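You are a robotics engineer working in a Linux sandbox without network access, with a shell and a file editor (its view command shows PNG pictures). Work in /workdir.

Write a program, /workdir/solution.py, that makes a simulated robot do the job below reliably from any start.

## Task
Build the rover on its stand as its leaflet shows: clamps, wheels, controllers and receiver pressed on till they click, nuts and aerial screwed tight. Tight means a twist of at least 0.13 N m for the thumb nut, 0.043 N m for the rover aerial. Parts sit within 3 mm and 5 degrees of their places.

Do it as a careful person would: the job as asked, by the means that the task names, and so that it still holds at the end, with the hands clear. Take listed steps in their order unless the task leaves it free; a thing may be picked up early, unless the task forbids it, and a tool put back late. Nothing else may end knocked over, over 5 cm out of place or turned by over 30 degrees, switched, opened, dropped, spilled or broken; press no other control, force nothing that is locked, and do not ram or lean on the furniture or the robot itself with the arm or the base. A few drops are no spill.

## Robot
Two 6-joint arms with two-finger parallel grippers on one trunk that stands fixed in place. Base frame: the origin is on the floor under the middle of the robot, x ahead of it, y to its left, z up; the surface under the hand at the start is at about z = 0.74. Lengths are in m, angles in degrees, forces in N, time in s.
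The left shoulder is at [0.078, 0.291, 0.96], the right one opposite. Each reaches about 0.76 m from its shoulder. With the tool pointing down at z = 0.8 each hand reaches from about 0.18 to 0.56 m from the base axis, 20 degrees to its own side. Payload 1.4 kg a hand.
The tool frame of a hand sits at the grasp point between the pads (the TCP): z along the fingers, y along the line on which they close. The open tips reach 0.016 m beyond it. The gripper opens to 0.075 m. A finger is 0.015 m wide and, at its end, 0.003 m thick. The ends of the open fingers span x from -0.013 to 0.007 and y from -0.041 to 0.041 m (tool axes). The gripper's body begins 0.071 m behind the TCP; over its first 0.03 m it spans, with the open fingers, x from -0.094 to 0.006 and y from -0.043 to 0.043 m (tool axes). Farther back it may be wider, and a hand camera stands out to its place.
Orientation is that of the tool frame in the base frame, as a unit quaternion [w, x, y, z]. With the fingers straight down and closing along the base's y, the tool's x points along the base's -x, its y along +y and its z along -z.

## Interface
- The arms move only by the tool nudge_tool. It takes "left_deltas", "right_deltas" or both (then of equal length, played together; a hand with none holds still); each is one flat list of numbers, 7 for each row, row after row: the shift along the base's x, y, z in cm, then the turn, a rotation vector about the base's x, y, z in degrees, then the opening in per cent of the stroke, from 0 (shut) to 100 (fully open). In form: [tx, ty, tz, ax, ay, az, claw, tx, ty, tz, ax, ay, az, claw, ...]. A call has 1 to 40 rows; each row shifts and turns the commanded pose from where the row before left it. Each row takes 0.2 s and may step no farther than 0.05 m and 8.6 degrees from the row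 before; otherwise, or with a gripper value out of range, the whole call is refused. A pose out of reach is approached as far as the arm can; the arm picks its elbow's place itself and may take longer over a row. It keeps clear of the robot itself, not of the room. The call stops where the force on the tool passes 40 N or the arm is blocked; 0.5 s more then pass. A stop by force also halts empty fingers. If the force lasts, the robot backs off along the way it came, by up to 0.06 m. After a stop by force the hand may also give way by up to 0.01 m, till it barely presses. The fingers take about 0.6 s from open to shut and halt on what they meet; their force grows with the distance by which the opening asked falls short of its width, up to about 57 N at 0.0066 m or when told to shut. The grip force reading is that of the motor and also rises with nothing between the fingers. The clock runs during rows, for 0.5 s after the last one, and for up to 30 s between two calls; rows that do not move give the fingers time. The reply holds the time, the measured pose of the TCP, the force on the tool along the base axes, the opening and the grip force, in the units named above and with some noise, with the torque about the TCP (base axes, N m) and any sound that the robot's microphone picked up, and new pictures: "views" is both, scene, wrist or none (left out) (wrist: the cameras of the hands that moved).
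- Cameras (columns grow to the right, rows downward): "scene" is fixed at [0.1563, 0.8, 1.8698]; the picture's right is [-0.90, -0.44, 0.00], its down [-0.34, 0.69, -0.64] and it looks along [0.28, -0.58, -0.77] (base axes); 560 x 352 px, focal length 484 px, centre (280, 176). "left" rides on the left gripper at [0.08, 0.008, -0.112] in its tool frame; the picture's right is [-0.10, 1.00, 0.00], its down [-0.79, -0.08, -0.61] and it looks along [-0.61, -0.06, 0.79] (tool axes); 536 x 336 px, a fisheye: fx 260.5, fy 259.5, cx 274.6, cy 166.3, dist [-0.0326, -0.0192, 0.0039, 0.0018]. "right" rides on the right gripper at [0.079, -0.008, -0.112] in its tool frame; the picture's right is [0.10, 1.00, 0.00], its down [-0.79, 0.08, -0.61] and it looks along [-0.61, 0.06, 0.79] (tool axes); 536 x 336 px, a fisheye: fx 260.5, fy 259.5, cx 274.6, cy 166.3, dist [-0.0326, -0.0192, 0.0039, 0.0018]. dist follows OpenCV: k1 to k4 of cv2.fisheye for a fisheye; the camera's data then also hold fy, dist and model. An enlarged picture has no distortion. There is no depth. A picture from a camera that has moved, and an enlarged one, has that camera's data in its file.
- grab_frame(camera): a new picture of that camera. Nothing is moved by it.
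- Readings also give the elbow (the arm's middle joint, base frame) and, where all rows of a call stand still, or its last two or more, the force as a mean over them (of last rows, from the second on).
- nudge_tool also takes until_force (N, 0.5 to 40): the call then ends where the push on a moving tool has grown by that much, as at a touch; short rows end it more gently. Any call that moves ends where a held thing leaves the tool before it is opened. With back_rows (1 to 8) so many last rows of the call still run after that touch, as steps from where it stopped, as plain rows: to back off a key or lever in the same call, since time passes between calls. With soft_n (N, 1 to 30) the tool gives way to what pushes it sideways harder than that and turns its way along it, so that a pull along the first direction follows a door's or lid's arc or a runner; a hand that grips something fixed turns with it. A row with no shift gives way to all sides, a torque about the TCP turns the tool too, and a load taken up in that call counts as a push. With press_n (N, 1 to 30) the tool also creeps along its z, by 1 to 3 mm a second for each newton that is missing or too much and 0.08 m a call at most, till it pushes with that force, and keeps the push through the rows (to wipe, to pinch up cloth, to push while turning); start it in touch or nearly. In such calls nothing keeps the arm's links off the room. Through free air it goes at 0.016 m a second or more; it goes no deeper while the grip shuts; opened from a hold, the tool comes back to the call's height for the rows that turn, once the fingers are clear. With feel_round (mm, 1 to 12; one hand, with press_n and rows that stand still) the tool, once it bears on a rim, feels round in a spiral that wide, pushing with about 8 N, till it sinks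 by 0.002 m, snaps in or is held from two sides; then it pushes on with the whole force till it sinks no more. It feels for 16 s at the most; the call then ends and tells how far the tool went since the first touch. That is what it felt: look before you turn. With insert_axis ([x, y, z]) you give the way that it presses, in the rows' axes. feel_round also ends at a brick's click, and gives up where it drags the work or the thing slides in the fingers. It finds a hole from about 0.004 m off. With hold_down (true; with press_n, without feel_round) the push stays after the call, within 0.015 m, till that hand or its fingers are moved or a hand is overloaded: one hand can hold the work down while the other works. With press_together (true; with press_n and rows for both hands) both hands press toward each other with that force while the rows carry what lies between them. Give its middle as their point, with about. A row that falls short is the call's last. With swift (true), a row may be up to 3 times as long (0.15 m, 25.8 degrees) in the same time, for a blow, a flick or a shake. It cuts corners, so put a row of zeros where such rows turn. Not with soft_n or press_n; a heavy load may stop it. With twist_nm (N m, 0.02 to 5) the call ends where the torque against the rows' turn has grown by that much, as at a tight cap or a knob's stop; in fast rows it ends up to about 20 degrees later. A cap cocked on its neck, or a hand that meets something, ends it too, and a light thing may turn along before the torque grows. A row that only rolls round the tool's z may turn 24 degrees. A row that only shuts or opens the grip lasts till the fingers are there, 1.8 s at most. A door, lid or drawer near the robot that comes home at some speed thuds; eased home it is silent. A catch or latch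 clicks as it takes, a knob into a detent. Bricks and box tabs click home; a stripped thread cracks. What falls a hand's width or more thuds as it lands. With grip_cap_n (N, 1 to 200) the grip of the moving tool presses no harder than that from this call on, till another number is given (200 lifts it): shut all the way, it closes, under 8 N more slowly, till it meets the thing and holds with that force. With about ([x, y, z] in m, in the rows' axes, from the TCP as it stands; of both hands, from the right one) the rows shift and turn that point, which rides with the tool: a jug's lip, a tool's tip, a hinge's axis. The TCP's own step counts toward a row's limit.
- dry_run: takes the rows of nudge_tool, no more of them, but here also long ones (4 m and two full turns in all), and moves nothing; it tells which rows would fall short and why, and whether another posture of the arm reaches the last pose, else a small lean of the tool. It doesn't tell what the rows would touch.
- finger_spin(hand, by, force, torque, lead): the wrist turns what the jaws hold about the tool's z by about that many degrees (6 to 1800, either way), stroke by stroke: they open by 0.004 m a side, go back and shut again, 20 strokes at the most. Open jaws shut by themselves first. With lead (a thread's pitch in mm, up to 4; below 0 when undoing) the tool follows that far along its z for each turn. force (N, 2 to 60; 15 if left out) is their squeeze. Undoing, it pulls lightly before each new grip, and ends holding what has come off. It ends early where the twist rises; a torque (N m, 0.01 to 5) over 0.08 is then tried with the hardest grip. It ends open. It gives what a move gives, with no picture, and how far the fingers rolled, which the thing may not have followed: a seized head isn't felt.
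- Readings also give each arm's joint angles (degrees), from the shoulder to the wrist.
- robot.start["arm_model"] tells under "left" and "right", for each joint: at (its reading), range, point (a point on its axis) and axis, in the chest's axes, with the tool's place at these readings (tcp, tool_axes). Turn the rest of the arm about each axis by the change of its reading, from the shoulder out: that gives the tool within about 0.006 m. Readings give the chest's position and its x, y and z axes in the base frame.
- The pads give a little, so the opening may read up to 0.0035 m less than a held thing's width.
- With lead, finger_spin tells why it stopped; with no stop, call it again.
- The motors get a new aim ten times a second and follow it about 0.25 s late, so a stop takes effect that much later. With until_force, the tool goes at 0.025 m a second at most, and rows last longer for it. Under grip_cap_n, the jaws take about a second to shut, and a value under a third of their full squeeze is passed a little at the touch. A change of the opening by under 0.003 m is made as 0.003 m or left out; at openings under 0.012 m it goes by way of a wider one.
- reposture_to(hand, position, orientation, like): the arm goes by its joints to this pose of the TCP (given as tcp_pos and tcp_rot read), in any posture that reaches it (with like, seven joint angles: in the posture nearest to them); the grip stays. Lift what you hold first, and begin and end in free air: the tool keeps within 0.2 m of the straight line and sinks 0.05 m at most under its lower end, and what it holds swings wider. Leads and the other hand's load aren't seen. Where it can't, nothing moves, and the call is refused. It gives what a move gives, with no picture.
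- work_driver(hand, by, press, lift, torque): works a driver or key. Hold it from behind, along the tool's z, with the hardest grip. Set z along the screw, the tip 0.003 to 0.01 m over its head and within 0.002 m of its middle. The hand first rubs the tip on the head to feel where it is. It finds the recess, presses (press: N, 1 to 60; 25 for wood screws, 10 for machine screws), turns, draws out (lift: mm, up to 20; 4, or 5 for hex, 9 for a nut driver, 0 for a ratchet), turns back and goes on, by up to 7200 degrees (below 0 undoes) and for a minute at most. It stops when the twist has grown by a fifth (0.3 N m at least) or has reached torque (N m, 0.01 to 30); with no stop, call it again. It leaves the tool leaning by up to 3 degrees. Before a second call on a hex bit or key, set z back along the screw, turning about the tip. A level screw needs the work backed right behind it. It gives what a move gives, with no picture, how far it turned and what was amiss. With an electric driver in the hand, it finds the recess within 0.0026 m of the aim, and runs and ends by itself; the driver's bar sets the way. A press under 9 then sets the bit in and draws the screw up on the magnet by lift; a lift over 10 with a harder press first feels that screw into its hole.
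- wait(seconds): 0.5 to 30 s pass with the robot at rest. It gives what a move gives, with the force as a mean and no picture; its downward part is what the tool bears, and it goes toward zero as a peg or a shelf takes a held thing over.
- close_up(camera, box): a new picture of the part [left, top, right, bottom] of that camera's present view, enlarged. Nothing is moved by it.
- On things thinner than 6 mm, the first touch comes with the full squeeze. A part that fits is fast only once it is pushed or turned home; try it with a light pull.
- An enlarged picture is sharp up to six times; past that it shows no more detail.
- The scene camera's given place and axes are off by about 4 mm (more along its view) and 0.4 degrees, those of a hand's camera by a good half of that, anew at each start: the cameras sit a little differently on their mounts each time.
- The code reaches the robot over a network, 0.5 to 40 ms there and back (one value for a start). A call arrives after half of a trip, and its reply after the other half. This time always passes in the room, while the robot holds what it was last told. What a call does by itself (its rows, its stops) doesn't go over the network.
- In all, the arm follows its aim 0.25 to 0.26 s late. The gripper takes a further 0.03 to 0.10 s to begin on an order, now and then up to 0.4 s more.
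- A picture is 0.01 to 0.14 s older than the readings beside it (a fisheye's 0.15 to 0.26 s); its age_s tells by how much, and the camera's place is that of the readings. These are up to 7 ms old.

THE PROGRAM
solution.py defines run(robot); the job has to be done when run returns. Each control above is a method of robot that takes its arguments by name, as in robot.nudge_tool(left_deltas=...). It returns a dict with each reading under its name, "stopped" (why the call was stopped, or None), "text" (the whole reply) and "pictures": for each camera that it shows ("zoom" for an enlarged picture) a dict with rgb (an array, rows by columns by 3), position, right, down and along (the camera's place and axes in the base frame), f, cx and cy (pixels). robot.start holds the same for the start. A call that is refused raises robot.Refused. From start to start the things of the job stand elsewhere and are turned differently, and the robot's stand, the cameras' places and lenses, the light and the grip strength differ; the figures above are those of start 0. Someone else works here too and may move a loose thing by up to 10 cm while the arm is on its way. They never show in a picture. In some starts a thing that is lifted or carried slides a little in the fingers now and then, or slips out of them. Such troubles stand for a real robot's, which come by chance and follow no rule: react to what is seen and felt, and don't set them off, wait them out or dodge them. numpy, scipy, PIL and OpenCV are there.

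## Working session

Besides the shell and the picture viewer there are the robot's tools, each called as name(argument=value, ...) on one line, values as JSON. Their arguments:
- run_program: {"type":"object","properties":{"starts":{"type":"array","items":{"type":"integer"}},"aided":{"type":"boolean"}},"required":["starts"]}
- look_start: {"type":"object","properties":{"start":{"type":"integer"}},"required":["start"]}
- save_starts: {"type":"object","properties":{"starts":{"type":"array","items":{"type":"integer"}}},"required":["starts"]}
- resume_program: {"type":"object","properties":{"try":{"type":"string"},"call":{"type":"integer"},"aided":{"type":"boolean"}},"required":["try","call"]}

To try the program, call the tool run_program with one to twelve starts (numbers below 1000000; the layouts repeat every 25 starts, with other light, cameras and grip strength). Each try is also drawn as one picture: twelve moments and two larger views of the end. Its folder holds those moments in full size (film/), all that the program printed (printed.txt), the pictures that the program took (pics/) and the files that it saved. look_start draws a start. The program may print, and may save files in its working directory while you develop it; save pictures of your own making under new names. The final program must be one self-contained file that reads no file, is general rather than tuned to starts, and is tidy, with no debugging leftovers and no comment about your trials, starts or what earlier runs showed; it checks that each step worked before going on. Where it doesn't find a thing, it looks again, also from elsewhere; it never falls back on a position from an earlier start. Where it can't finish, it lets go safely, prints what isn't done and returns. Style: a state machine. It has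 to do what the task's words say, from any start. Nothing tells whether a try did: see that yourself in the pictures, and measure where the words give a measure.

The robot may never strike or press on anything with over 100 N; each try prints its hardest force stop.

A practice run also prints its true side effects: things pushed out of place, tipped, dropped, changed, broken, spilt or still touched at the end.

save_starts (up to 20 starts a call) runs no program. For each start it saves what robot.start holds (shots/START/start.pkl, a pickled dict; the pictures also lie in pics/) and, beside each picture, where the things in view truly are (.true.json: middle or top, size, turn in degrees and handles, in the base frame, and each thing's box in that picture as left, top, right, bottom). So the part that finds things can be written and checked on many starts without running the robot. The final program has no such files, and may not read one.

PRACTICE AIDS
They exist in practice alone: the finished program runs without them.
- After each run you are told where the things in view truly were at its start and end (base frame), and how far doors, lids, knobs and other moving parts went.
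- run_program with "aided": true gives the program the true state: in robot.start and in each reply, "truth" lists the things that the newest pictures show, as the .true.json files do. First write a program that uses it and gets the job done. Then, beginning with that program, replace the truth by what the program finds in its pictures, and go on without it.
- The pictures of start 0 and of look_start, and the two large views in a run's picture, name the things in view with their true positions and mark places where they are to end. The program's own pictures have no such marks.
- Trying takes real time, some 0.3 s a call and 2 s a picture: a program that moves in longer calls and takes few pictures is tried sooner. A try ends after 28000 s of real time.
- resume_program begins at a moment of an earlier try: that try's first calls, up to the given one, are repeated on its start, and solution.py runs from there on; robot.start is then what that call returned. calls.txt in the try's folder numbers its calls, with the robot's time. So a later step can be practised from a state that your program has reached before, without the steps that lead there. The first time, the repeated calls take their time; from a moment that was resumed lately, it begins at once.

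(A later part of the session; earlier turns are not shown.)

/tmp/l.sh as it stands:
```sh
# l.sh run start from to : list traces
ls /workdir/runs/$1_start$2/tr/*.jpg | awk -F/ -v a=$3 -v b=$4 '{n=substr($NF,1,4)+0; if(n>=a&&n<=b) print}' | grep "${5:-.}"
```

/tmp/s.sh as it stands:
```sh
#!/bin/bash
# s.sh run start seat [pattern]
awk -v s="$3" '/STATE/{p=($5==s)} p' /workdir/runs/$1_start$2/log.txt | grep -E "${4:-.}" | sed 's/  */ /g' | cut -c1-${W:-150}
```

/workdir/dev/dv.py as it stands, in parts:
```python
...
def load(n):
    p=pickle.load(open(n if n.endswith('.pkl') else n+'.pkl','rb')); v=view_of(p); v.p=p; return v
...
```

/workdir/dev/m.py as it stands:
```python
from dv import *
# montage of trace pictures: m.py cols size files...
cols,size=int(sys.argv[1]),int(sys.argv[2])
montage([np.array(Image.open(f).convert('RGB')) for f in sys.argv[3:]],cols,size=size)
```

View /tmp/a.png

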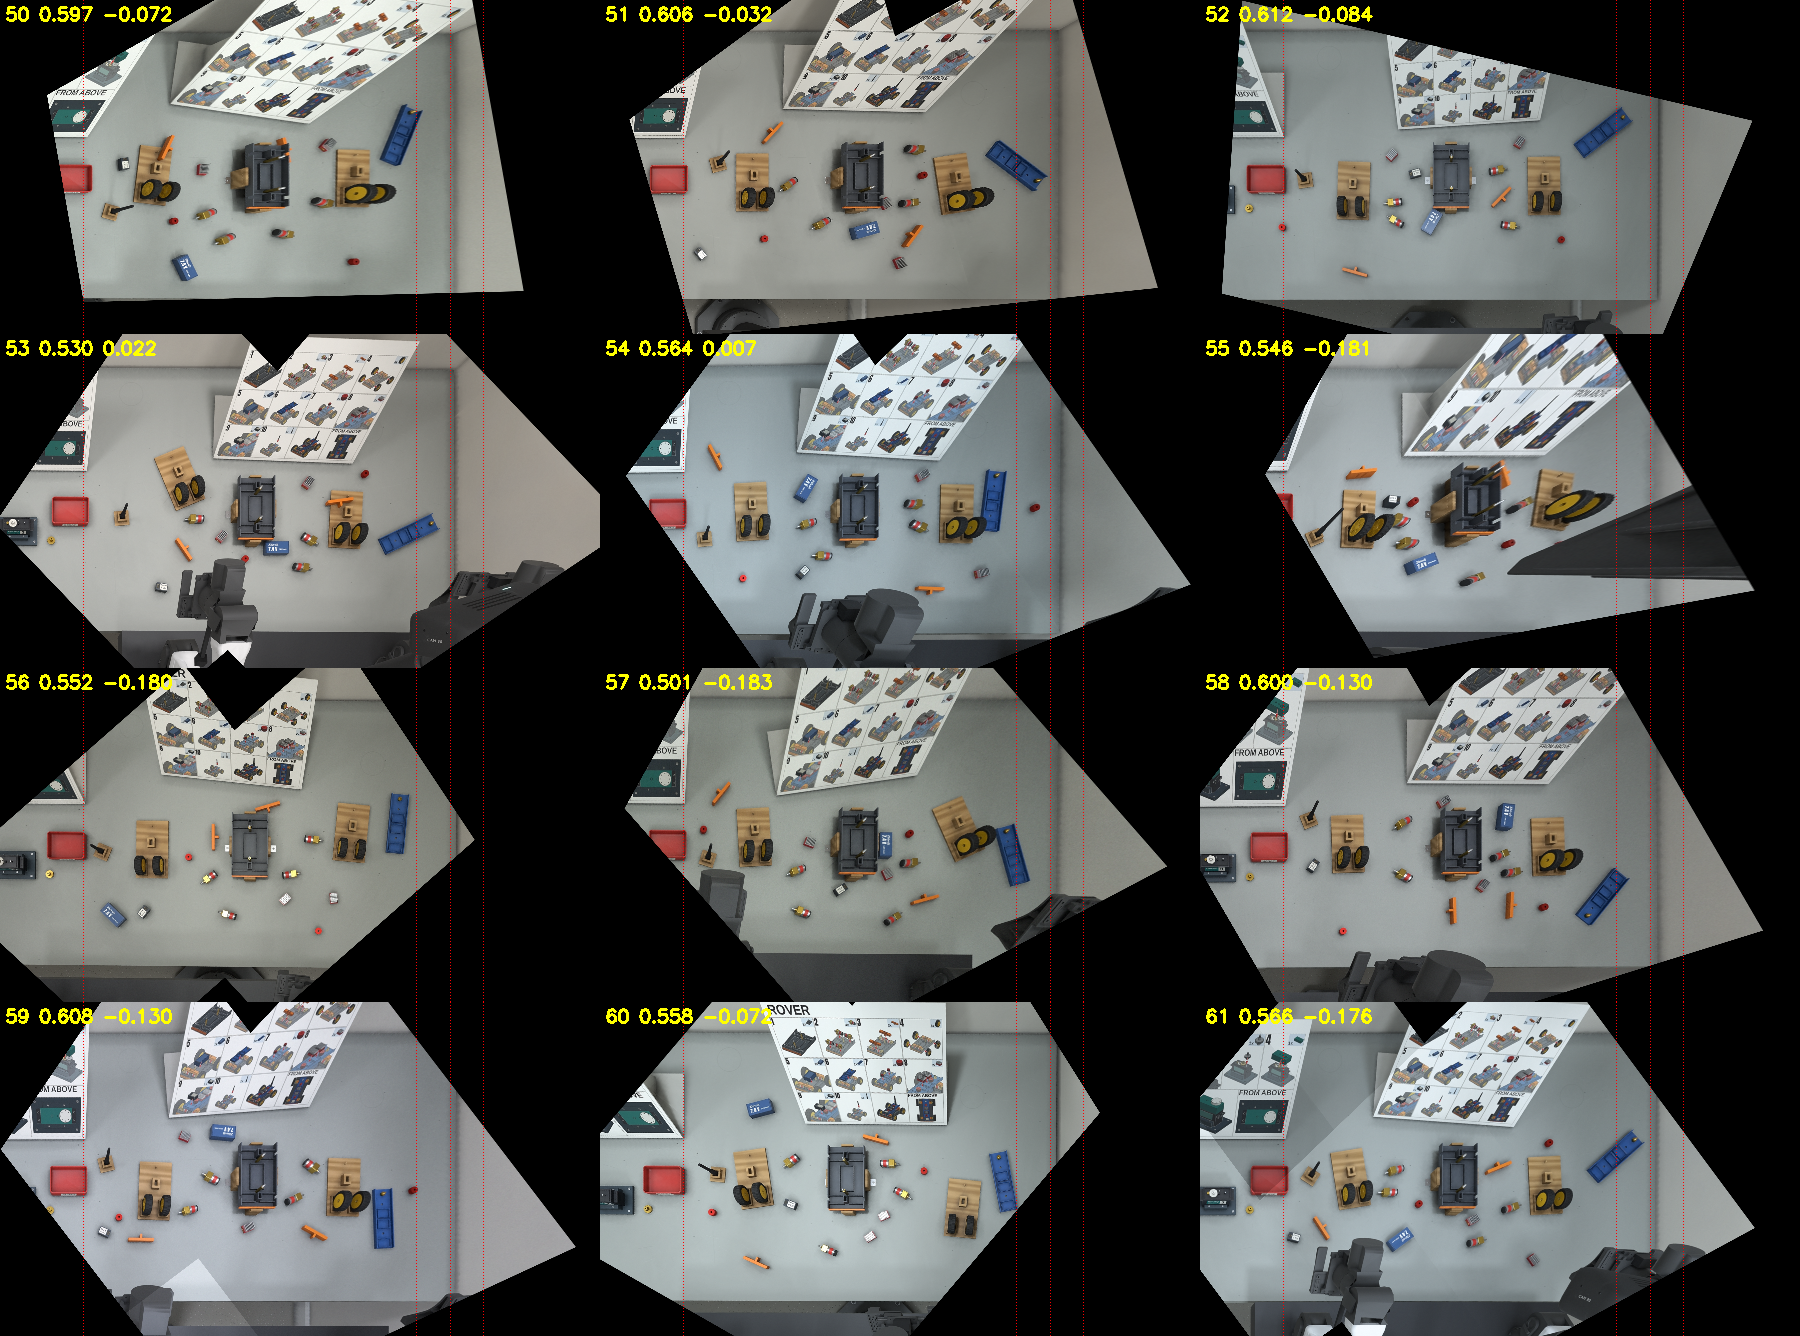

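```bash
cd /workdir; W=150 /tmp/s.sh 028 53 13 'STATE|ROUTE|TROUBLE|grip|aim|advance|caught|TEXT|MISFIT|pushed' | head -75
```

```text
[703 1268s] STATE plan 13 nut
[703 1268s] ROUTE right 19.6 0.29 [ 651.55 -323.37 738.11]
[703 1268s] STATE inspect 13 nut
[706 1306s] STATE plan 13 nut
[706 1306s] ROUTE right 19.6 0.28 [ 647.05 -321.53 739.96]
[706 1306s] STATE take 13 nut
[712 1314s] grip 18.9 for 19.6 [-0.01 0.06 0.11 0.43 0.32 0.96]
[715 1316s] STATE fit 13 nut
[717 1322s] aim 33.14 [2.22 1.35 0. ] room 43.81 5.87
[719 1325s] aim 8.75 [-1.38 0.26 0. ] room 44.74 5.37
[723 1330s] advance 2.7 [0.67 0.24 0. ]
[724 1332s] advance 2.5 [2.86 2. 0. ]
[725 1333s] pushed (3,) 2.07 [2.29 1.54 0. ]
[728 1336s] advance 2.52 [1.45 0.86 0. ]
[729 1337s] pushed (3,) 1.78 [0.95 0.87 0. ]
[732 1338s] aim 2.62 [1.72 0.84 0. ] room 44.62 5.53
[737 1345s] advance 2.9 [0.85 0.39 0. ]
[738 1346s] advance 2.19 [1.53 0.53 0. ]
[739 1347s] pushed (3,) 1.57 [1.31 0.32 0. ]
[742 1349s] aim 2.44 [1.72 0.94 0. ] room 44.81 5.43
[746 1355s] advance 2.48 [1.53 0.72 0. ]
[747 1356s] pushed (3,) 1.64 [1.87 0.23 0. ]
[748 1357s] advance 2.51 [2.85 1.63 0. ]
[749 1358s] pushed (3,) 1.66 [2.51 1.18 0. ]
[752 1360s] aim 2.55 [1.99 1.92 0. ] room 44.75 5.5
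[754 1364s] advance 2.56 [2.22 1.65 0. ]
[755 1365s] pushed (3,) 1.52 [1.86 1.29 0. ]
[758 1367s] aim 2.16 [2.87 2.43 0. ] room 44.88 5.4
[761 1372s] advance 2.97 [1.65 0.5 0. ]
[762 1373s] pushed (3,) 1.66 [1.23 0.31 0. ]
[763 1374s] advance 2.4 [2.15 0.94 0. ]
[764 1375s] pushed (3,) 1.36 [1.38 1.08 0. ]
[767 1377s] aim 2.4 [1.74 1.1 0. ] room 44.65 5.64
[769 1381s] advance 2.14 [1.42 0.97 0. ]
[770 1382s] pushed (3,) 1.31 [0.87 1.42 0. ]
[773 1383s] aim 2.15 [1.22 2.43 0. ] room 44.77 5.71
[773 1383s] TROUBLE the nut does not go into its seat
[773 1383s] STATE recover 13 nut
[782 1400s] STATE plan 13 nut
[782 1400s] ROUTE right 19.6 0.35 [ 647.93 -321.46 740.06]
[782 1400s] STATE inspect 13 nut
[784 1403s] STATE plan 13 nut
[784 1403s] ROUTE right 19.6 0.33 [ 644.39 -321.78 740.44]
[784 1403s] STATE take 13 nut
[792 1414s] grip 18.6 for 19.6 [-0.09 -0.14 -0.08 0.83 -0.15 3.36]
[795 1417s] STATE fit 13 nut
[797 1422s] aim 31.68 [-0.87 -0.27 0. ] room 39.96 7.44
[799 1425s] aim 7.63 [-1. 1.29 0. ] room 40.3 7.65
[802 1430s] advance 2.31 [0.74 0.1 0. ]
[803 1432s] advance 1.62 [3.13 1.71 0. ]
[804 1433s] pushed (3,) 1.17 [2.59 1.66 0. ]
[807 1434s] aim 2.34 [4.5 0.94 0. ] room 40.18 7.09
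[812 1441s] advance 2.57 [1.37 0.96 0. ]
[813 1442s] pushed (3,) 2.32 [1.21 0.6 0. ]
[818 1446s] advance 2.61 [2.37 0.78 0. ]
[819 1447s] pushed (3,) 1.67 [1.91 0.65 0. ]
[820 1449s] advance 2.27 [2.9 1.77 0. ]
[821 1450s] pushed (3,) 2.02 [2.77 1.62 0. ]
[824 1451s] aim 2.5 [2.66 0.78 0. ] room 40.25 7.57
[828 1457s] advance 2.44 [1.37 1.55 0. ]
[829 1458s] pushed (3,) 2.01 [0.76 1.31 0. ]
[832 1460s] aim 2.38 [2.19 0.89 0. ] room 40.18 7.87
[836 1465s] advance 2.24 [0.69 0.69 0. ]
[837 1466s] advance 2.17 [1.95 1.42 0. ]
[838 1467s] pushed (3,) 1.32 [1.46 1.65 0. ]
[841 1469s] aim 2.33 [1.7 1.89 0. ] room 40.2 7.6
[844 1473s] advance 2.38 [2.34 1.1 0. ]
[845 1474s] pushed (3,) 1.71 [1.46 1.33 0. ]
[848 1476s] aim 2.28 [2.45 1.91 0. ] room 40.13 7.48
[853 1482s] advance 2.21 [1.35 1.83 0. ]
[854 1483s] advance 2.25 [2.02 2.51 0. ]
[855 1484s] pushed (3,) 1.05 [2.27 2.84 0. ]
[858 1486s] aim 0.98 [3.48 3.84 0. ] room 40.2 7.84
[861 1491s] caught [1.3 1.14 1.74] -1.61 [4.75 4.26 0. ]
[866 1499s] STATE check 13 nut
```

```bash
cd /workdir; W=170 /tmp/s.sh 028 53 13 'see' | sed -n 5,22p; python dev/m.py 4 450 $(/tmp/l.sh 028 53 719 773 nut | awk 'NR%2==1' | head -4) $(/tmp/l.sh 028 53 719 773 deck | head -4)
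```

```text
[717 1322s] see nut found 0.91 sure 0.86 surprise 2.9 moved [-0.14 0.06 0.13 -0.01 1.19 -0.53]
[717 1322s] see chassis found 0.65 sure 0.0 surprise 2.6 moved [ 0.12 0.2 1.07 0.17 -0.4 0.63]
[717 1322s] see deck found 0.76 sure 0.67 surprise 0.7 moved [-0. 0.01 0.01 0.14 -0.23 0.11]
[719 1325s] see nut found 0.8 sure 0.75 surprise 0.6 moved [ 0.16 0.06 0.12 -0.12 0.57 -0.22]
[719 1325s] see nut found 0.82 sure 0.77 surprise 0.0 moved [ 0.45 -0.02 0.1 0.09 0.2 0.03]
[719 1325s] see chassis found 0.64 sure 0.0 surprise 5.2 moved [ 0.11 -0.2 0. 0.08 -1.09 0.5 ]
[719 1325s] see deck found 0.7 sure 0.7 surprise 0.9 moved [0.03 0. 0.12 0.32 0.01 0.02]
[732 1338s] see nut found 0.82 sure 0.76 surprise 1.4 moved [ 0.38 0.17 0.14 -0.4 0.54 -0.3 ]
[732 1338s] see nut found 0.85 sure 0.8 surprise 0.2 moved [ 0.37 0.25 0.19 -0.14 0.6 -0.28]
[732 1338s] see chassis found 0.62 sure 0.0 surprise 3.1 moved [ 0.09 -0.14 0. -0.28 -0.65 0.34]
[732 1338s] see deck found 0.61 sure 0.61 surprise 0.7 moved [ 0.01 -0.03 0.07 -0.08 -0.14 0.1 ]
[742 1349s] see nut found 0.82 sure 0.77 surprise 1.2 moved [ 0.17 0.19 0.08 -0.26 0.43 -0.56]
[742 1349s] see nut found 0.83 sure 0.78 surprise 0.1 moved [-0.07 0.11 0.04 0.21 0.38 -0.42]
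[742 1349s] see chassis found 0.63 sure 0.0 surprise 2.2 moved [ 0.05 -0.1 -0.01 0.08 -0.93 -0.03]
[742 1349s] see deck found 0.67 sure 0.67 surprise 2.2 moved [ 0. -0.03 0.09 -0.3 -0.32 0.19]
[752 1360s] see nut found 0.79 sure 0.74 surprise 1.0 moved [ 0.26 0.12 0.1 -0.24 0.44 -0.45]
[752 1360s] see nut found 0.81 sure 0.76 surprise 0.2 moved [ 0.29 0.1 0.07 0.15 0.8 -0.15]
[752 1360s] see chassis found 0.66 sure 0.0 surprise 3.8 moved [ 0.03 -0.1 -0.03 0.04 -1.3 0.35]
```

View /tmp/a.png

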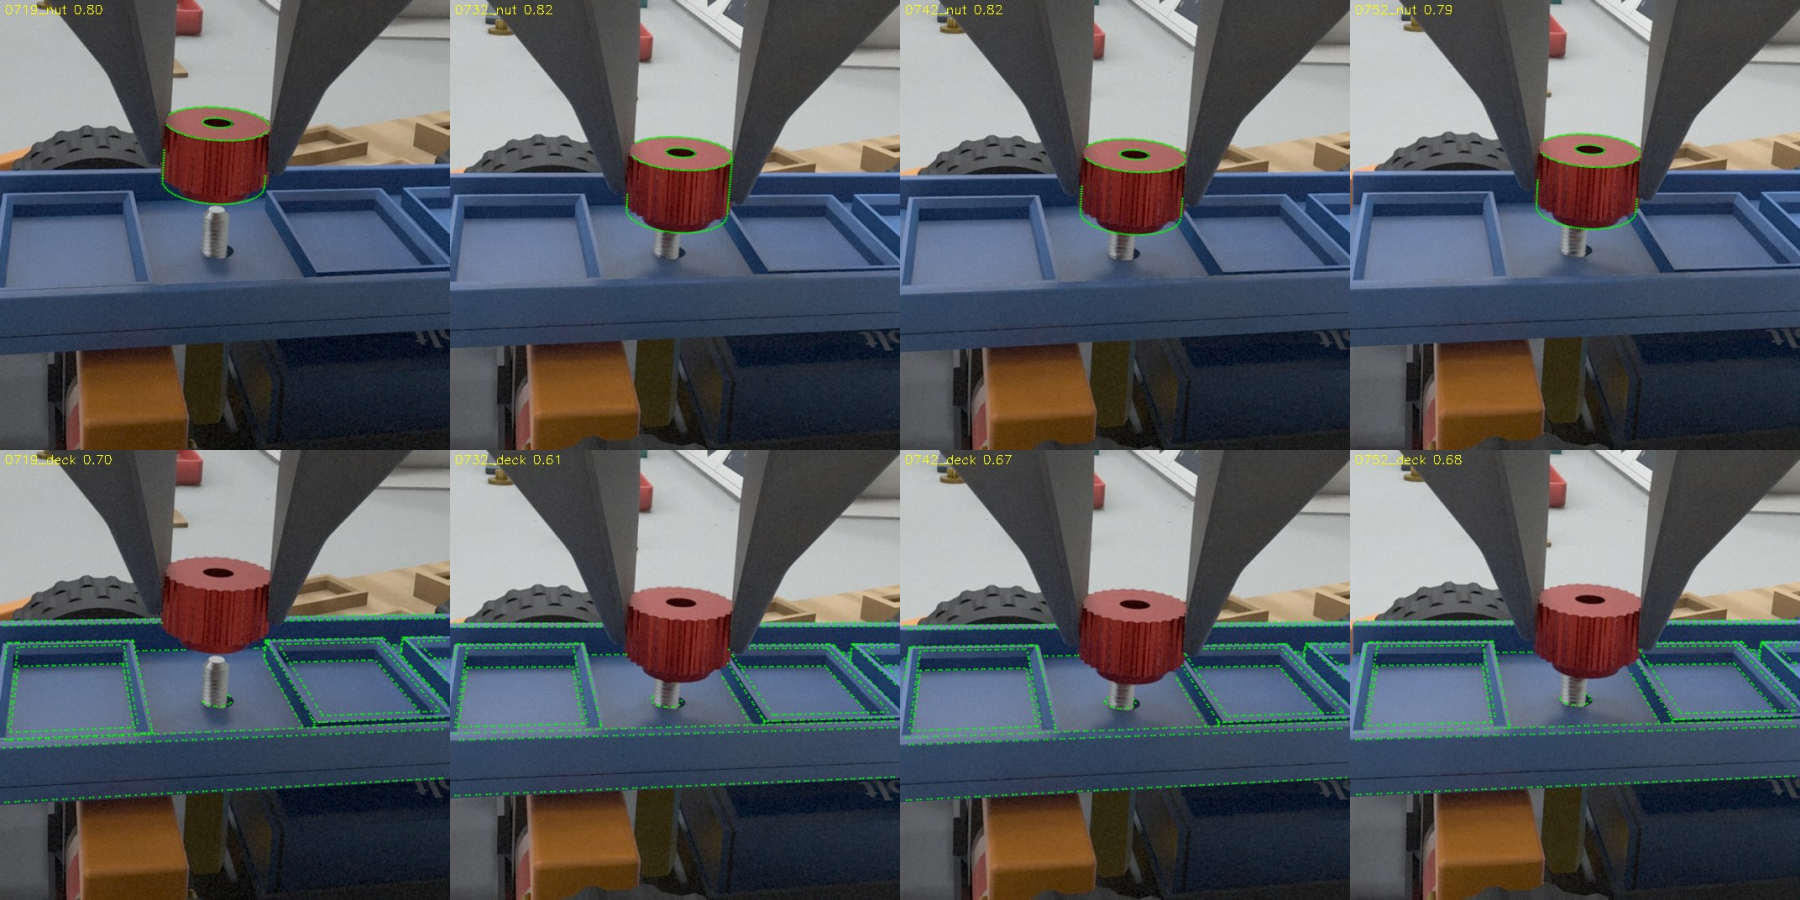

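```bash
cd /workdir; for s in 50 52 53 54 55 56 57 58 59 60 61; do for k in 12 13 17; do echo -n "$s/$k: "; W=200 /tmp/s.sh 028 $s $k ' aim |caught|TROUBLE|MISFIT|SKIP|STATE fit' | sed 's/\[ /[/g; s/\[/ /g; s/\]/ /g' | awk '$3=="aim"&&$4<6.5{printf "%.1f(%.1f,%.1f) ",$4,$5,$6} $3=="caught"{printf "C[%.1f|%.1f(%.1f,%.1f)] ",sqrt($4*$4+$5*$5),$7,$8,$9} $3=="TROUBLE"{printf "T "} $3=="MISFIT"{printf "M%.1f(%.1f) ",$7,sqrt($5*$5+$6*$6)} $4=="fit"{printf "| "} $3=="SKIPPED"{printf "SKIP"}' | cut -c1-330; echo; done; done | grep -v '^$'
```

```text
50/12: T | -0.3(1.6,1.5) C[1.1|-0.3(1.4,2.0)] M5.1(0.7) M0.5(0.4) 
50/13: | 5.6(2.6,4.0) -4.2(-4.3,-1.8) C[23.5|-7.9(-14.7,-6.9)] -6.5(-5.9,-4.3) -7.8(-3.9,-1.6) -8.1(-2.2,-0.4) -7.6(-2.6,-1.9) -7.1(-1.6,-0.9) T | 2.6(4.0,1.8) -0.2(-1.0,0.2) C[2.9|-0.3(-2.2,-0.5)] M3.7(7.8) M1.7(15.3) | -3.3(-4.5,-3.7) C[8.2|-6.4(-4.6,-6.1)] 4.7(-3.4,-4.9) -3.5(-2.9,-2.3) C[5.4|-8.0(-4.8,-4.4)] 3.6(-3.6,-2.5) -4.1(-4.
50/17: | -0.6(-0.1,0.2) C[1.9|-1.1(0.0,-0.2)] M2.7(0.2) M-0.7(0.5) 
52/12: | 4.1(1.0,-0.8) 2.6(0.3,2.2) 4.1(-1.3,-6.0) 0.0(0.4,0.6) C[1.8|-0.3(0.1,0.8)] M5.0(0.7) M0.6(0.3) 
52/13: | 0.2(1.2,0.5) C[1.5|0.3(1.1,0.8)] M4.7(0.8) M0.7(0.5) 
52/17: | -0.1(0.6,-0.3) C[2.4|-0.3(0.4,-1.2)] M2.2(1.5) M-0.5(0.9) 
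53/12: | -1.0(-1.7,0.8) C[3.5|-0.7(-1.5,0.3)] M5.0(11.1) SKIP
53/13: | 2.6(1.7,0.8) 2.4(1.7,0.9) 2.5(2.0,1.9) 2.2(2.9,2.4) 2.4(1.7,1.1) 2.1(1.2,2.4) T | 2.3(4.5,0.9) 2.5(2.7,0.8) 2.4(2.2,0.9) 2.3(1.7,1.9) 2.3(2.5,1.9) 1.0(3.5,3.8) C[1.7|-1.6(4.8,4.3)] M4.6(0.8) M0.1(0.4) 
53/17: | -0.9(2.7,0.1) C[1.9|-0.5(2.5,0.6)] M2.6(0.5) M-0.8(1.1) 
54/12: | 2.8(1.2,0.8) 3.0(0.6,-0.6) 3.7(1.3,-0.6) -0.4(1.0,2.7) C[2.3|0.3(1.1,3.0)] M4.9(0.7) M0.5(0.2) 
54/13: | -3.6(-3.2,0.7) C[20.4|-7.5(-4.2,0.1)] 6.5(-4.0,1.1) -6.1(-2.0,-0.4) -5.7(-2.1,1.1) -5.2(-3.9,3.1) -3.4(-4.2,1.2) C[21.2|-6.4(-5.5,1.5)] -4.5(-4.3,3.1) C[13.6|-6.2(-6.0,3.8)] 4.6(-5.1,5.1) T | 0.0(1.4,0.1) C[1.6|-0.1(1.9,0.4)] M5.1(1.2) M1.0(0.3) 
54/17: SKIP
55/12: | 0.3(-0.5,1.1) C[2.8|1.0(-0.6,0.9)] M4.8(1.1) M0.6(1.0) 
55/13: | 0.0(0.1,0.4) C[2.1|0.3(0.1,0.0)] M4.8(0.6) M1.3(0.8) 
55/17: | -2.3(-1.8,-1.4) C[1.2|-2.2(-1.9,-1.6)] M2.1(1.0) M-0.5(0.5) 
56/12: | -6.7(-1.1,-2.4) -5.4(0.0,-1.4) -4.5(0.9,0.9) C[4.0|-5.5(-0.2,-0.8)] M1.4(6.8) M-5.7(4.7) M-0.8(11.5) | 6.2(3.3,-2.8) -7.8(-0.2,-0.7) -6.2(2.0,-1.0) -4.8(2.1,-0.2) C[4.3|-5.7(7.5,-0.6)] M4.1(7.4) M3.4(8.2) M2.5(8.1) M-0.1(12.4) | 4.3(4.8,-1.3) 2.3(8.9,0.2) 0.3(0.4,0.2) C[1.2|0.7(1.3,0.2)] M5.0(1.2) M1.6(0.9) M-0.3(0.2) 
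56/13: | T | 4.6(1.7,-0.9) -1.3(0.2,-0.9) C[8.0|-4.4(3.7,-0.7)] -1.5(0.4,-0.2) C[6.5|-3.9(3.5,0.6)] 1.1(2.2,-0.1) C[3.3|1.4(2.0,0.2)] M3.9(1.9) SKIP
56/17: SKIP
57/12: | 0.5(0.5,-0.4) C[2.3|0.6(0.4,0.3)] M5.4(0.3) M1.5(0.7) 
57/13: | 3.2(-2.1,2.2) 2.8(3.7,-1.1) 2.8(1.0,-3.2) -1.1(5.3,-3.5) C[1.4|-1.4(5.6,-3.0)] M5.5(0.6) M0.2(1.0) 
57/17: T SKIP
58/12: | -0.6(2.0,2.8) C[1.9|0.0(2.6,2.4)] M4.9(0.9) M0.4(0.8) 
58/13: | -2.3(-7.5,-3.5) C[16.1|-4.2(-11.8,-4.7)] -4.1(-0.2,1.4) C[11.6|-5.5(-6.1,-1.9)] 5.1(-6.0,-2.0) -3.1(-3.7,0.4) C[18.7|-6.5(-5.3,0.4)] 4.8(-6.5,-0.5) -5.0(-6.4,-1.4) C[16.3|-7.0(-7.8,-1.4)] -6.7(-3.3,-1.6) -4.8(-1.5,-0.8) C[15.5|-7.4(-4.9,-3.6)] 5.3(-3.4,-1.8) T | -0.1(3.4,1.5) C[1.1|0.2(3.2,2.0)] M5.3(1.3) M0.8(1.2) 
58/17: | -0.8(0.1,0.2) C[2.6|-1.0(-0.4,-1.2)] M2.6(0.2) M-0.8(0.5) 
59/12: | -0.1(1.9,2.6) C[1.2|-0.3(1.8,2.7)] M5.5(0.8) M0.6(0.8) 
59/13: | 0.2(1.7,-0.5) C[1.9|-0.2(0.9,-1.3)] M5.3(0.8) M0.5(1.1) 
59/17: | 4.5(-2.8,0.6) -0.3(-1.1,-0.9) C[2.2|0.1(-1.1,-0.5)] M2.5(0.2) M-0.4(0.2) 
60/12: | 2.2(3.9,-0.1) 2.6(0.4,-0.8) 2.4(2.1,-0.7) 2.1(3.6,1.1) 2.5(0.6,-0.9) 2.2(2.4,0.8) T | -0.3(1.9,1.4) C[1.2|-0.6(2.3,1.3)] M5.0(0.9) M0.1(0.3) 
60/13: | 1.0(2.2,0.3) C[10.4|0.6(3.3,0.0)] 6.4(2.8,0.6) 1.3(0.8,-0.2) C[9.0|0.8(4.8,-2.9)] 1.3(2.4,-0.7) C[7.4|-1.5(6.4,-1.7)] -1.7(-2.2,0.5) C[9.5|-4.0(-7.7,5.0)] -2.4(-3.9,2.1) C[17.5|-5.1(-3.9,3.2)] -3.4(-3.8,2.5) C[12.5|-5.1(-6.5,5.3)] T | 2.7(2.8,-0.8) 2.7(0.6,-0.9) 2.8(1.1,-1.4) 2.7(2.9,-1.0) 2.7(1.5,-0.6) 2.7(0.6,-0.7) T | -0.9(
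60/17: | -0.8(0.9,0.7) C[2.6|-1.0(1.2,-0.2)] M2.3(0.7) M-0.8(0.4) 
61/12: | -5.1(-3.7,0.1) -3.7(-5.3,-2.4) C[12.6|-4.3(-5.6,-4.3)] 5.5(-7.1,-4.7) -4.2(-5.9,-0.4) C[6.0|-4.7(-7.6,-1.3)] -2.5(-1.9,-0.8) C[7.7|-4.0(-7.2,-4.7)] -5.2(-2.3,1.5) -4.0(-6.8,-2.9) C[11.9|-4.9(-8.2,-4.7)] T | 0.3(0.9,0.9) C[1.6|0.7(1.0,1.0)] M5.1(0.9) M0.5(0.5) 
61/13: | 0.2(2.7,0.9) C[1.3|0.6(2.5,1.1)] M5.3(1.3) M1.1(0.9) 
61/17: | 0.5(-1.9,-1.3) C[2.3|0.1(-2.4,-2.0)] M2.9(0.6) M-0.1(0.4) 
```

```bash
cd /workdir; W=150 /tmp/s.sh 028 54 13 'STATE fit|grip|aim|advance|caught|pushed|see nut' | head -18; W=150 /tmp/s.sh 028 58 13 'STATE fit|grip|aim|advance|caught|pushed|see nut' | head -16;  W=150 /tmp/s.sh 028 61 12 'STATE fit|grip|aim|advance|caught|pushed|see nut' | head -18; cat /tmp/crop.py | head -20; python - <<'E'
import json,glob
for t in json.load(open(glob.glob('/workdir/shots/0/pics/*scene*.true.json')[0])):
    if any(k in t['name'] for k in ('nut','receiver','controller','aerial')): print(t)
E
```

```text
[1029 1912s] see nut found 0.75 sure 0.7 surprise 1.8 moved [-0.31 0.26 2.82 0.53 -0.2 -1.47]
[1032 1921s] see nut found 0.87 sure 0.8 surprise 3.1 moved [ 0.49 0.16 -0.67 0.62 -1.28 1.44]
[1034 1926s] grip 18.6 for 19.6 [-0.22 0.38 0.25 -1.5 -0.3 -1.62]
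[1037 1928s] see nut found 0.64 sure 0.58 surprise 2.6 moved [ 0.19 0.18 0.01 0.43 0.39 -1.06]
[1037 1928s] see nut found 0.64 sure 0.58 surprise 1.1 moved [-0.06 0.29 -0.05 0.65 -0.34 -1.53]
[1037 1928s] STATE fit 13 nut
[1039 1934s] see nut found 0.7 sure 0.62 surprise 3.8 moved [ 0.11 0.44 -0.02 0.26 -0.16 -1.57]
[1039 1934s] see nut found 0.87 sure 0.84 surprise 27.7 moved [-0.26 -3.92 0.19 10.44 -3.6 -6.57]
[1039 1934s] aim 31.72 [ 8.99 -4.52 0. ] room 34.56 8.42
[1041 1939s] see nut found 0.74 sure 0.73 surprise 2.2 moved [-0.87 -0.21 -0.16 0.34 -0.54 -0.41]
[1041 1939s] see nut found 0.74 sure 0.73 surprise 1.4 moved [-1.4 -0.23 -0.18 0.73 -0.69 -0.7 ]
[1041 1939s] aim 8.49 [-1.08 -2.35 0. ] room 32.16 13.34
[1045 1946s] advance -0.37 [-0.55 -0.29 0. ]
[1048 1948s] see nut found 0.74 sure 0.74 surprise 1.8 moved [-0.8 -0.11 -0.13 0.35 -0.56 -0.25]
[1048 1948s] see nut found 0.76 sure 0.76 surprise 0.2 moved [-0.45 0.16 -0.05 0.13 -0.13 0.07]
[1048 1948s] aim -3.56 [-3.22 0.69 0. ] room 32.43 13.15
[1051 1954s] caught [18.6 -8.36 5.16] -7.54 [-4.16 0.05 0. ]
[1053 1956s] see nut found 0.79 sure 0.77 surprise 0.7 moved [-0.22 -0.63 -0.02 0.34 -0.19 -0.27]
[1057 1884s] see nut found 0.84 sure 0.77 surprise 6.0 moved [-0.17 0.14 2.22 0.31 -1.46 4.72]
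[1061 1887s] see nut found 0.88 sure 0.8 surprise 8.0 moved [-0.06 0.11 1. -1.46 0.24 5.48]
[1070 1897s] grip 18.7 for 19.6 [-0.29 -0.16 -0.15 -0.27 0.21 1.38]
[1074 1900s] see nut found 0.72 sure 0.65 surprise 0.9 moved [ 0.11 -0.09 0.02 0.39 0.35 0.46]
[1074 1900s] see nut found 0.72 sure 0.67 surprise 1.0 moved [ 0.58 0.33 -0.01 0.2 2.33 -0.5 ]
[1074 1900s] STATE fit 13 nut
[1076 1906s] see nut found 0.75 sure 0.68 surprise 4.6 moved [-0.04 0.12 -0.06 1.21 0.74 -0.68]
[1076 1906s] see nut found 0.83 sure 0.8 surprise 23.3 moved [ 1.5 -1.83 -0.34 6.91 7.66 -5.6 ]
[1076 1906s] aim 32.89 [ 7.16 10.8 0. ] room 46.12 7.37
[1078 1910s] see nut found 0.75 sure 0.74 surprise 2.4 moved [ 0.57 -0.58 0.1 0.86 1.08 -0.41]
[1078 1910s] see nut found 0.78 sure 0.76 surprise 1.7 moved [ 1.03 -0.96 0.51 1.71 2.31 -1.17]
[1078 1910s] aim 6.99 [1.93 5.9 0. ] room 44.8 11.99
[1083 1916s] advance 0.38 [-0.9 -0.07 0. ]
[1086 1918s] see nut found 0.72 sure 0.7 surprise 2.0 moved [ 1.05 -0.06 0.08 -0.19 0.51 0.18]
[1086 1918s] see nut found 0.75 sure 0.72 surprise 0.9 moved [ 0.79 0.63 0.06 -0.91 -0.36 0.53]
[1086 1918s] aim -2.26 [-7.5 -3.52 0. ] room 44.95 8.17
[661 1166s] see nut found 0.9 sure 0.84 surprise 1.3 moved [-0.29 0.27 0.51 -0.05 0.41 0.52]
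[664 1169s] see nut found 0.87 sure 0.79 surprise 2.4 moved [-0.14 0.17 -0.91 0.22 -1.63 1.36]
[667 1174s] grip 18.7 for 19.6 [ 0.07 0.41 0.07 -0.62 -0.13 -0.87]
[670 1176s] see nut found 0.65 sure 0.58 surprise 1.4 moved [ 0.03 -0.11 0.02 -0.51 0.12 -0.36]
[670 1176s] see nut found 0.71 sure 0.67 surprise 10.0 moved [ 1.09 -0.67 -0.11 1.35 6.03 -2.76]
[670 1176s] STATE fit 12 nut
[672 1180s] see nut found 0.83 sure 0.77 surprise 5.7 moved [ 0.02 -0.04 -0.1 1.45 0.3 -0.29]
[672 1180s] see nut found 0.9 sure 0.86 surprise 7.7 moved [ 0.59 -1.08 -0.34 5.68 3.02 -2.34]
[672 1180s] aim 36.76 [5.09 1.03 0. ] room 38.3 6.72
[674 1182s] see nut found 0.8 sure 0.77 surprise 3.6 moved [-0.03 -0.06 -0.07 -1.37 -0.84 0.86]
[674 1182s] see nut found 0.77 sure 0.74 surprise 1.1 moved [-0.25 -0.01 0.01 -1.94 -1.22 1.16]
[674 1182s] aim 12.0 [-2.19 -1.54 0. ] room 37.87 6.65
[679 1188s] advance 0.04 [-0.69 -1.91 0. ]
[682 1190s] see nut found 0.81 sure 0.79 surprise 3.0 moved [ 0.78 -0.04 0.22 -0.04 0.87 -0.56]
[682 1190s] see nut found 0.86 sure 0.82 surprise 0.6 moved [-0.06 0.35 0.05 -1.92 -1.05 0.46]
[682 1190s] aim -5.07 [-3.73 0.15 0. ] room 38.24 7.18
[688 1195s] see nut found 0.82 sure 0.79 surprise 3.1 moved [ 0.1 -0.17 -0.08 -1.16 -0.71 0.53]
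[688 1195s] see nut found 0.85 sure 0.81 surprise 3.0 moved [-0.9 0.06 -0.28 -2.44 -2.37 1.82]
import sys; sys.path.insert(0,'/workdir/dev')
from harness import *
from i_machine import *
ims=[]
for f in sys.argv[2:]:
    t=pickle.load(open(f.replace('.jpg','.pkl'),'rb')); v=View(t['rgb'],t['f'],t['centre'],t['pose'])
    name=f.split('_')[-1].split('.')[0]
    uv=v.pixel(move(t['fit'],SURFACES[name])); c=uv.mean(0); h=np.ptp(uv,axis=0).max()*0.7
    im=Image.fromarray(t['rgb']).crop((int(c[0]-h),int(c[1]-h),int(c[0]+h),int(c[1]+h))).resize((320,320),Image.LANCZOS).rotate(180); ims.append(im)
n=int(sys.argv[1]); W=Image.new('RGB',(320*n,320*((len(ims)+n-1)//n)))
for i,im in enumerate(ims): W.paste(im,(320*(i%n),320*(i//n)))
W.save('/tmp/a.png')Traceback (most recent call last):
  File "<stdin>", line 3, in <module>
  File "<stdin>", line 3, in <genexpr>
TypeError: string indices must be integers, not 'str'
```

```bash
cd /workdir; cat dev/refit.py | head -70; python /tmp/crop.py 5 runs/028_start53/tr/0719_nut.jpg runs/028_start53/tr/0732_nut.jpg runs/028_start54/tr/1037_nut.jpg runs/028_start54/tr/1039_nut.jpg runs/028_start58/tr/1076_nut.jpg runs/028_start61/tr/0670_nut.jpg runs/028_start61/tr/0672_nut.jpg runs/028_start61/tr/0664_nut.jpg $(/tmp/l.sh 028 59 600 1400 nut | tail -2); python - <<'E'
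import json,glob
d=json.load(open(glob.glob('/workdir/shots/0/pics/*scene*.true.json')[0]))
d=d if isinstance(d,list) else [v for v in d.values() if isinstance(v,list)][0]
for t in d:
    if any(k in str(t) for k in ('nut','receiver','controller','aerial')): print(t)
E
```

```text
import sys,re; sys.path.insert(0,'/workdir/dev')
from dv import *
def views(name,runs='025',most=26,least=0.6):
    out=[]
    for d in sorted(glob.glob(f'/workdir/runs/{runs}_start*')):
        state=None; seen=set()
        for line in open(d+'/log.txt'):
            m=re.match(r'\[(\d+) \d+s\] (.*)',line)
            if not m: continue
            n,t=int(m[1]),m[2].split()
            if t[0]=='STATE': state=t[1]
            if t[0]=='see' and t[1]==name and n not in seen:
                seen.add(n)
                if state in('take','inspect','stage') and float(t[3])>least and float(t[5])>0.5: out.append(f'{d}/tr/{n:04d}_{name}.pkl')
    out=[out[int(i)] for i in np.linspace(0,len(out)-1,min(most,len(out)))]
    V=[]
    for f in out:
        p=pickle.load(open(f,'rb')); V.append([View(p['rgb'],p['f'],p['centre'],p['pose']),p['fit'],[(fingers(round(p['width'],4)),p['tool'])]])
    return V
def score(V,solids,keep=False,wide=False):
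    S=[]
    for e in V:
        v,M,o=e; C=doubt([1.5,1.5,1.5,3,3,3])
        f=locate(v,solids,M,C,o,25) if wide else snap(v,solids,M,M,C,o,(4,3,3,2,2))
        pts,tan=outline(v,solids,f.pose,o); uv,n=across(v,f.pose,pts,tan); off,st=find_edges(v,uv,n,3)
        S.append((np.mean(np.exp(-(off/0.9)**2)*np.minimum(st/0.5,1)),f.found))
        if keep: e[1]=f.pose
    return np.mean(S,0)
def tune(name,model,P,free,passes=2):
    V=views(name); P=dict(P); best=score(V,model(**P),True,True); print(name,len(V),'start',best,flush=True)
    for step in (0.3,0.15,0.1)[:passes+1]:
        for k in free:
            for sign in (1,-1):
                moved=False
                while True:
                    Q=dict(P); Q[k]=round(P[k]+sign*step,3); s=score(V,model(**Q))
                    if s[0]>best[0]+0.001: P,best,moved=Q,s,True
                    else: break
                if moved: break
        best=score(V,model(**P),True,True); print(best,P,flush=True)
M={
'clamp':(lambda w,t,pw,pd,pl,c:[box(span(38),span(w),(0,t),'orange'),box(span(pw),span(pd),(c-pl,0),'orange'),taper((span(pw-c),span(pd-c)),(span(pw),span(pd)),(-pl,c-pl),'orange')],dict(w=7.9,t=9,pw=3,pd=7.2,pl=12,c=1.1)),
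'nut':(lambda z0,z1,h:[rod(9.85,(z0,z1),'red'),rod(h,(1,z1+.02),'hole')],dict(z0=.5,z1=12.5,h=2.85),['z1','h']),
'controller':(lambda w,h,a,b,c,d,p,t:[box(span(15.45),span(w),(0,h),'red'),box(span(a),span(b),(h,c),'steel'),*[box(span(t,p*k),span(b),(c,d),'steel') for k in np.arange(-3.5,4)]],dict(w=10.7,h=7.1,a=13.45,b=9.8,c=8.7,d=16.4,p=3.71,t=.47)),
'receiver':(lambda w,h,a,b,c:[box(span(16.9),span(w),(0,h),'dark'),box((a,b),span(c),(h,h+.02),'white')],dict(w=10.9,h=13.7,a=-14.95,b=6,c=9)),
'wheel':(lambda w,r,h,a,b,c:[rod(27.5,span(w),'black',sides=48),rod(r,span(h),'yellow',sides=36),*[rod((a,b),(s*w,s*c),'black',sides=48) for s in(-1,1)]],dict(w=7.9,r=18.9,h=10.05,a=27,b=25.1,c=10)),
'battery':(lambda w,h:[box(span(34.9),span(w),(0,h),'blue')],dict(w=17.4,h=18.7)),
'motor':(lambda r,a,b,c,d,e,f,g,k,s:[rod((r-1,r),(-28.5,-27.5),'black'),rod(r,(-27.5,a),'black'),rod(r,(a,b),'steel'),rod(r,(b,c),'red'),rod(r,(c,d),'steel'),box(span(g),span(g),(d,e),'brass'),rod(k,(e,f),'brass'),rod(s,(f,27),'steel'),rod((s,s-1),(27,28.5),'steel')],dict(r=10,a=-24.7,b=-19.6,c=-9.7,d=-3.6,e=12.6,f=18,g=9.85,k=3.5,s=2.5)),
'aerial':(lambda r0,z1,z2,r1,r2,z3,r3:[rod(r0,(0,z1),'black'),rod((r0,r1),(z1,z2),'black'),rod((r1,r2),(z2,z3),'black'),rod((r2,r3),(z3,80),'black')],dict(r0=6.3,z1=28.3,z2=34,r1=4.4,r2=3.65,z3=78.3,r3=2.2)),
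}
if __name__=='__main__':
    for n in sys.argv[1:]: tune(n,M[n][0],M[n][1],M[n][2] if len(M[n])>2 else list(M[n][1]))
{'name': 'thumb nut', 'centre': [0.476, 0.163, 0.746], 'size': [0.02, 0.02, 0.013], 'yaw': -152.0, 'tilt': 0, 'foot_top_z': [0.74, 0.753], 'box': [273, 239, 281, 247]}
{'name': 'thumb nut', 'centre': [0.356, -0.375, 0.746], 'size': [0.02, 0.02, 0.013], 'yaw': -65.0, 'tilt': 0, 'foot_top_z': [0.74, 0.753]}
{'name': 'motor controller', 'centre': [0.705, -0.297, 0.748], 'size': [0.031, 0.022, 0.017], 'yaw': -41.0, 'tilt': 0, 'foot_top_z': [0.74, 0.757], 'box': [272, 109, 282, 119]}
{'name': 'motor controller', 'centre': [0.63, 0.076, 0.748], 'size': [0.031, 0.022, 0.017], 'yaw': 177.0, 'tilt': 0, 'foot_top_z': [0.74, 0.757], 'box': [236, 194, 250, 206]}
```

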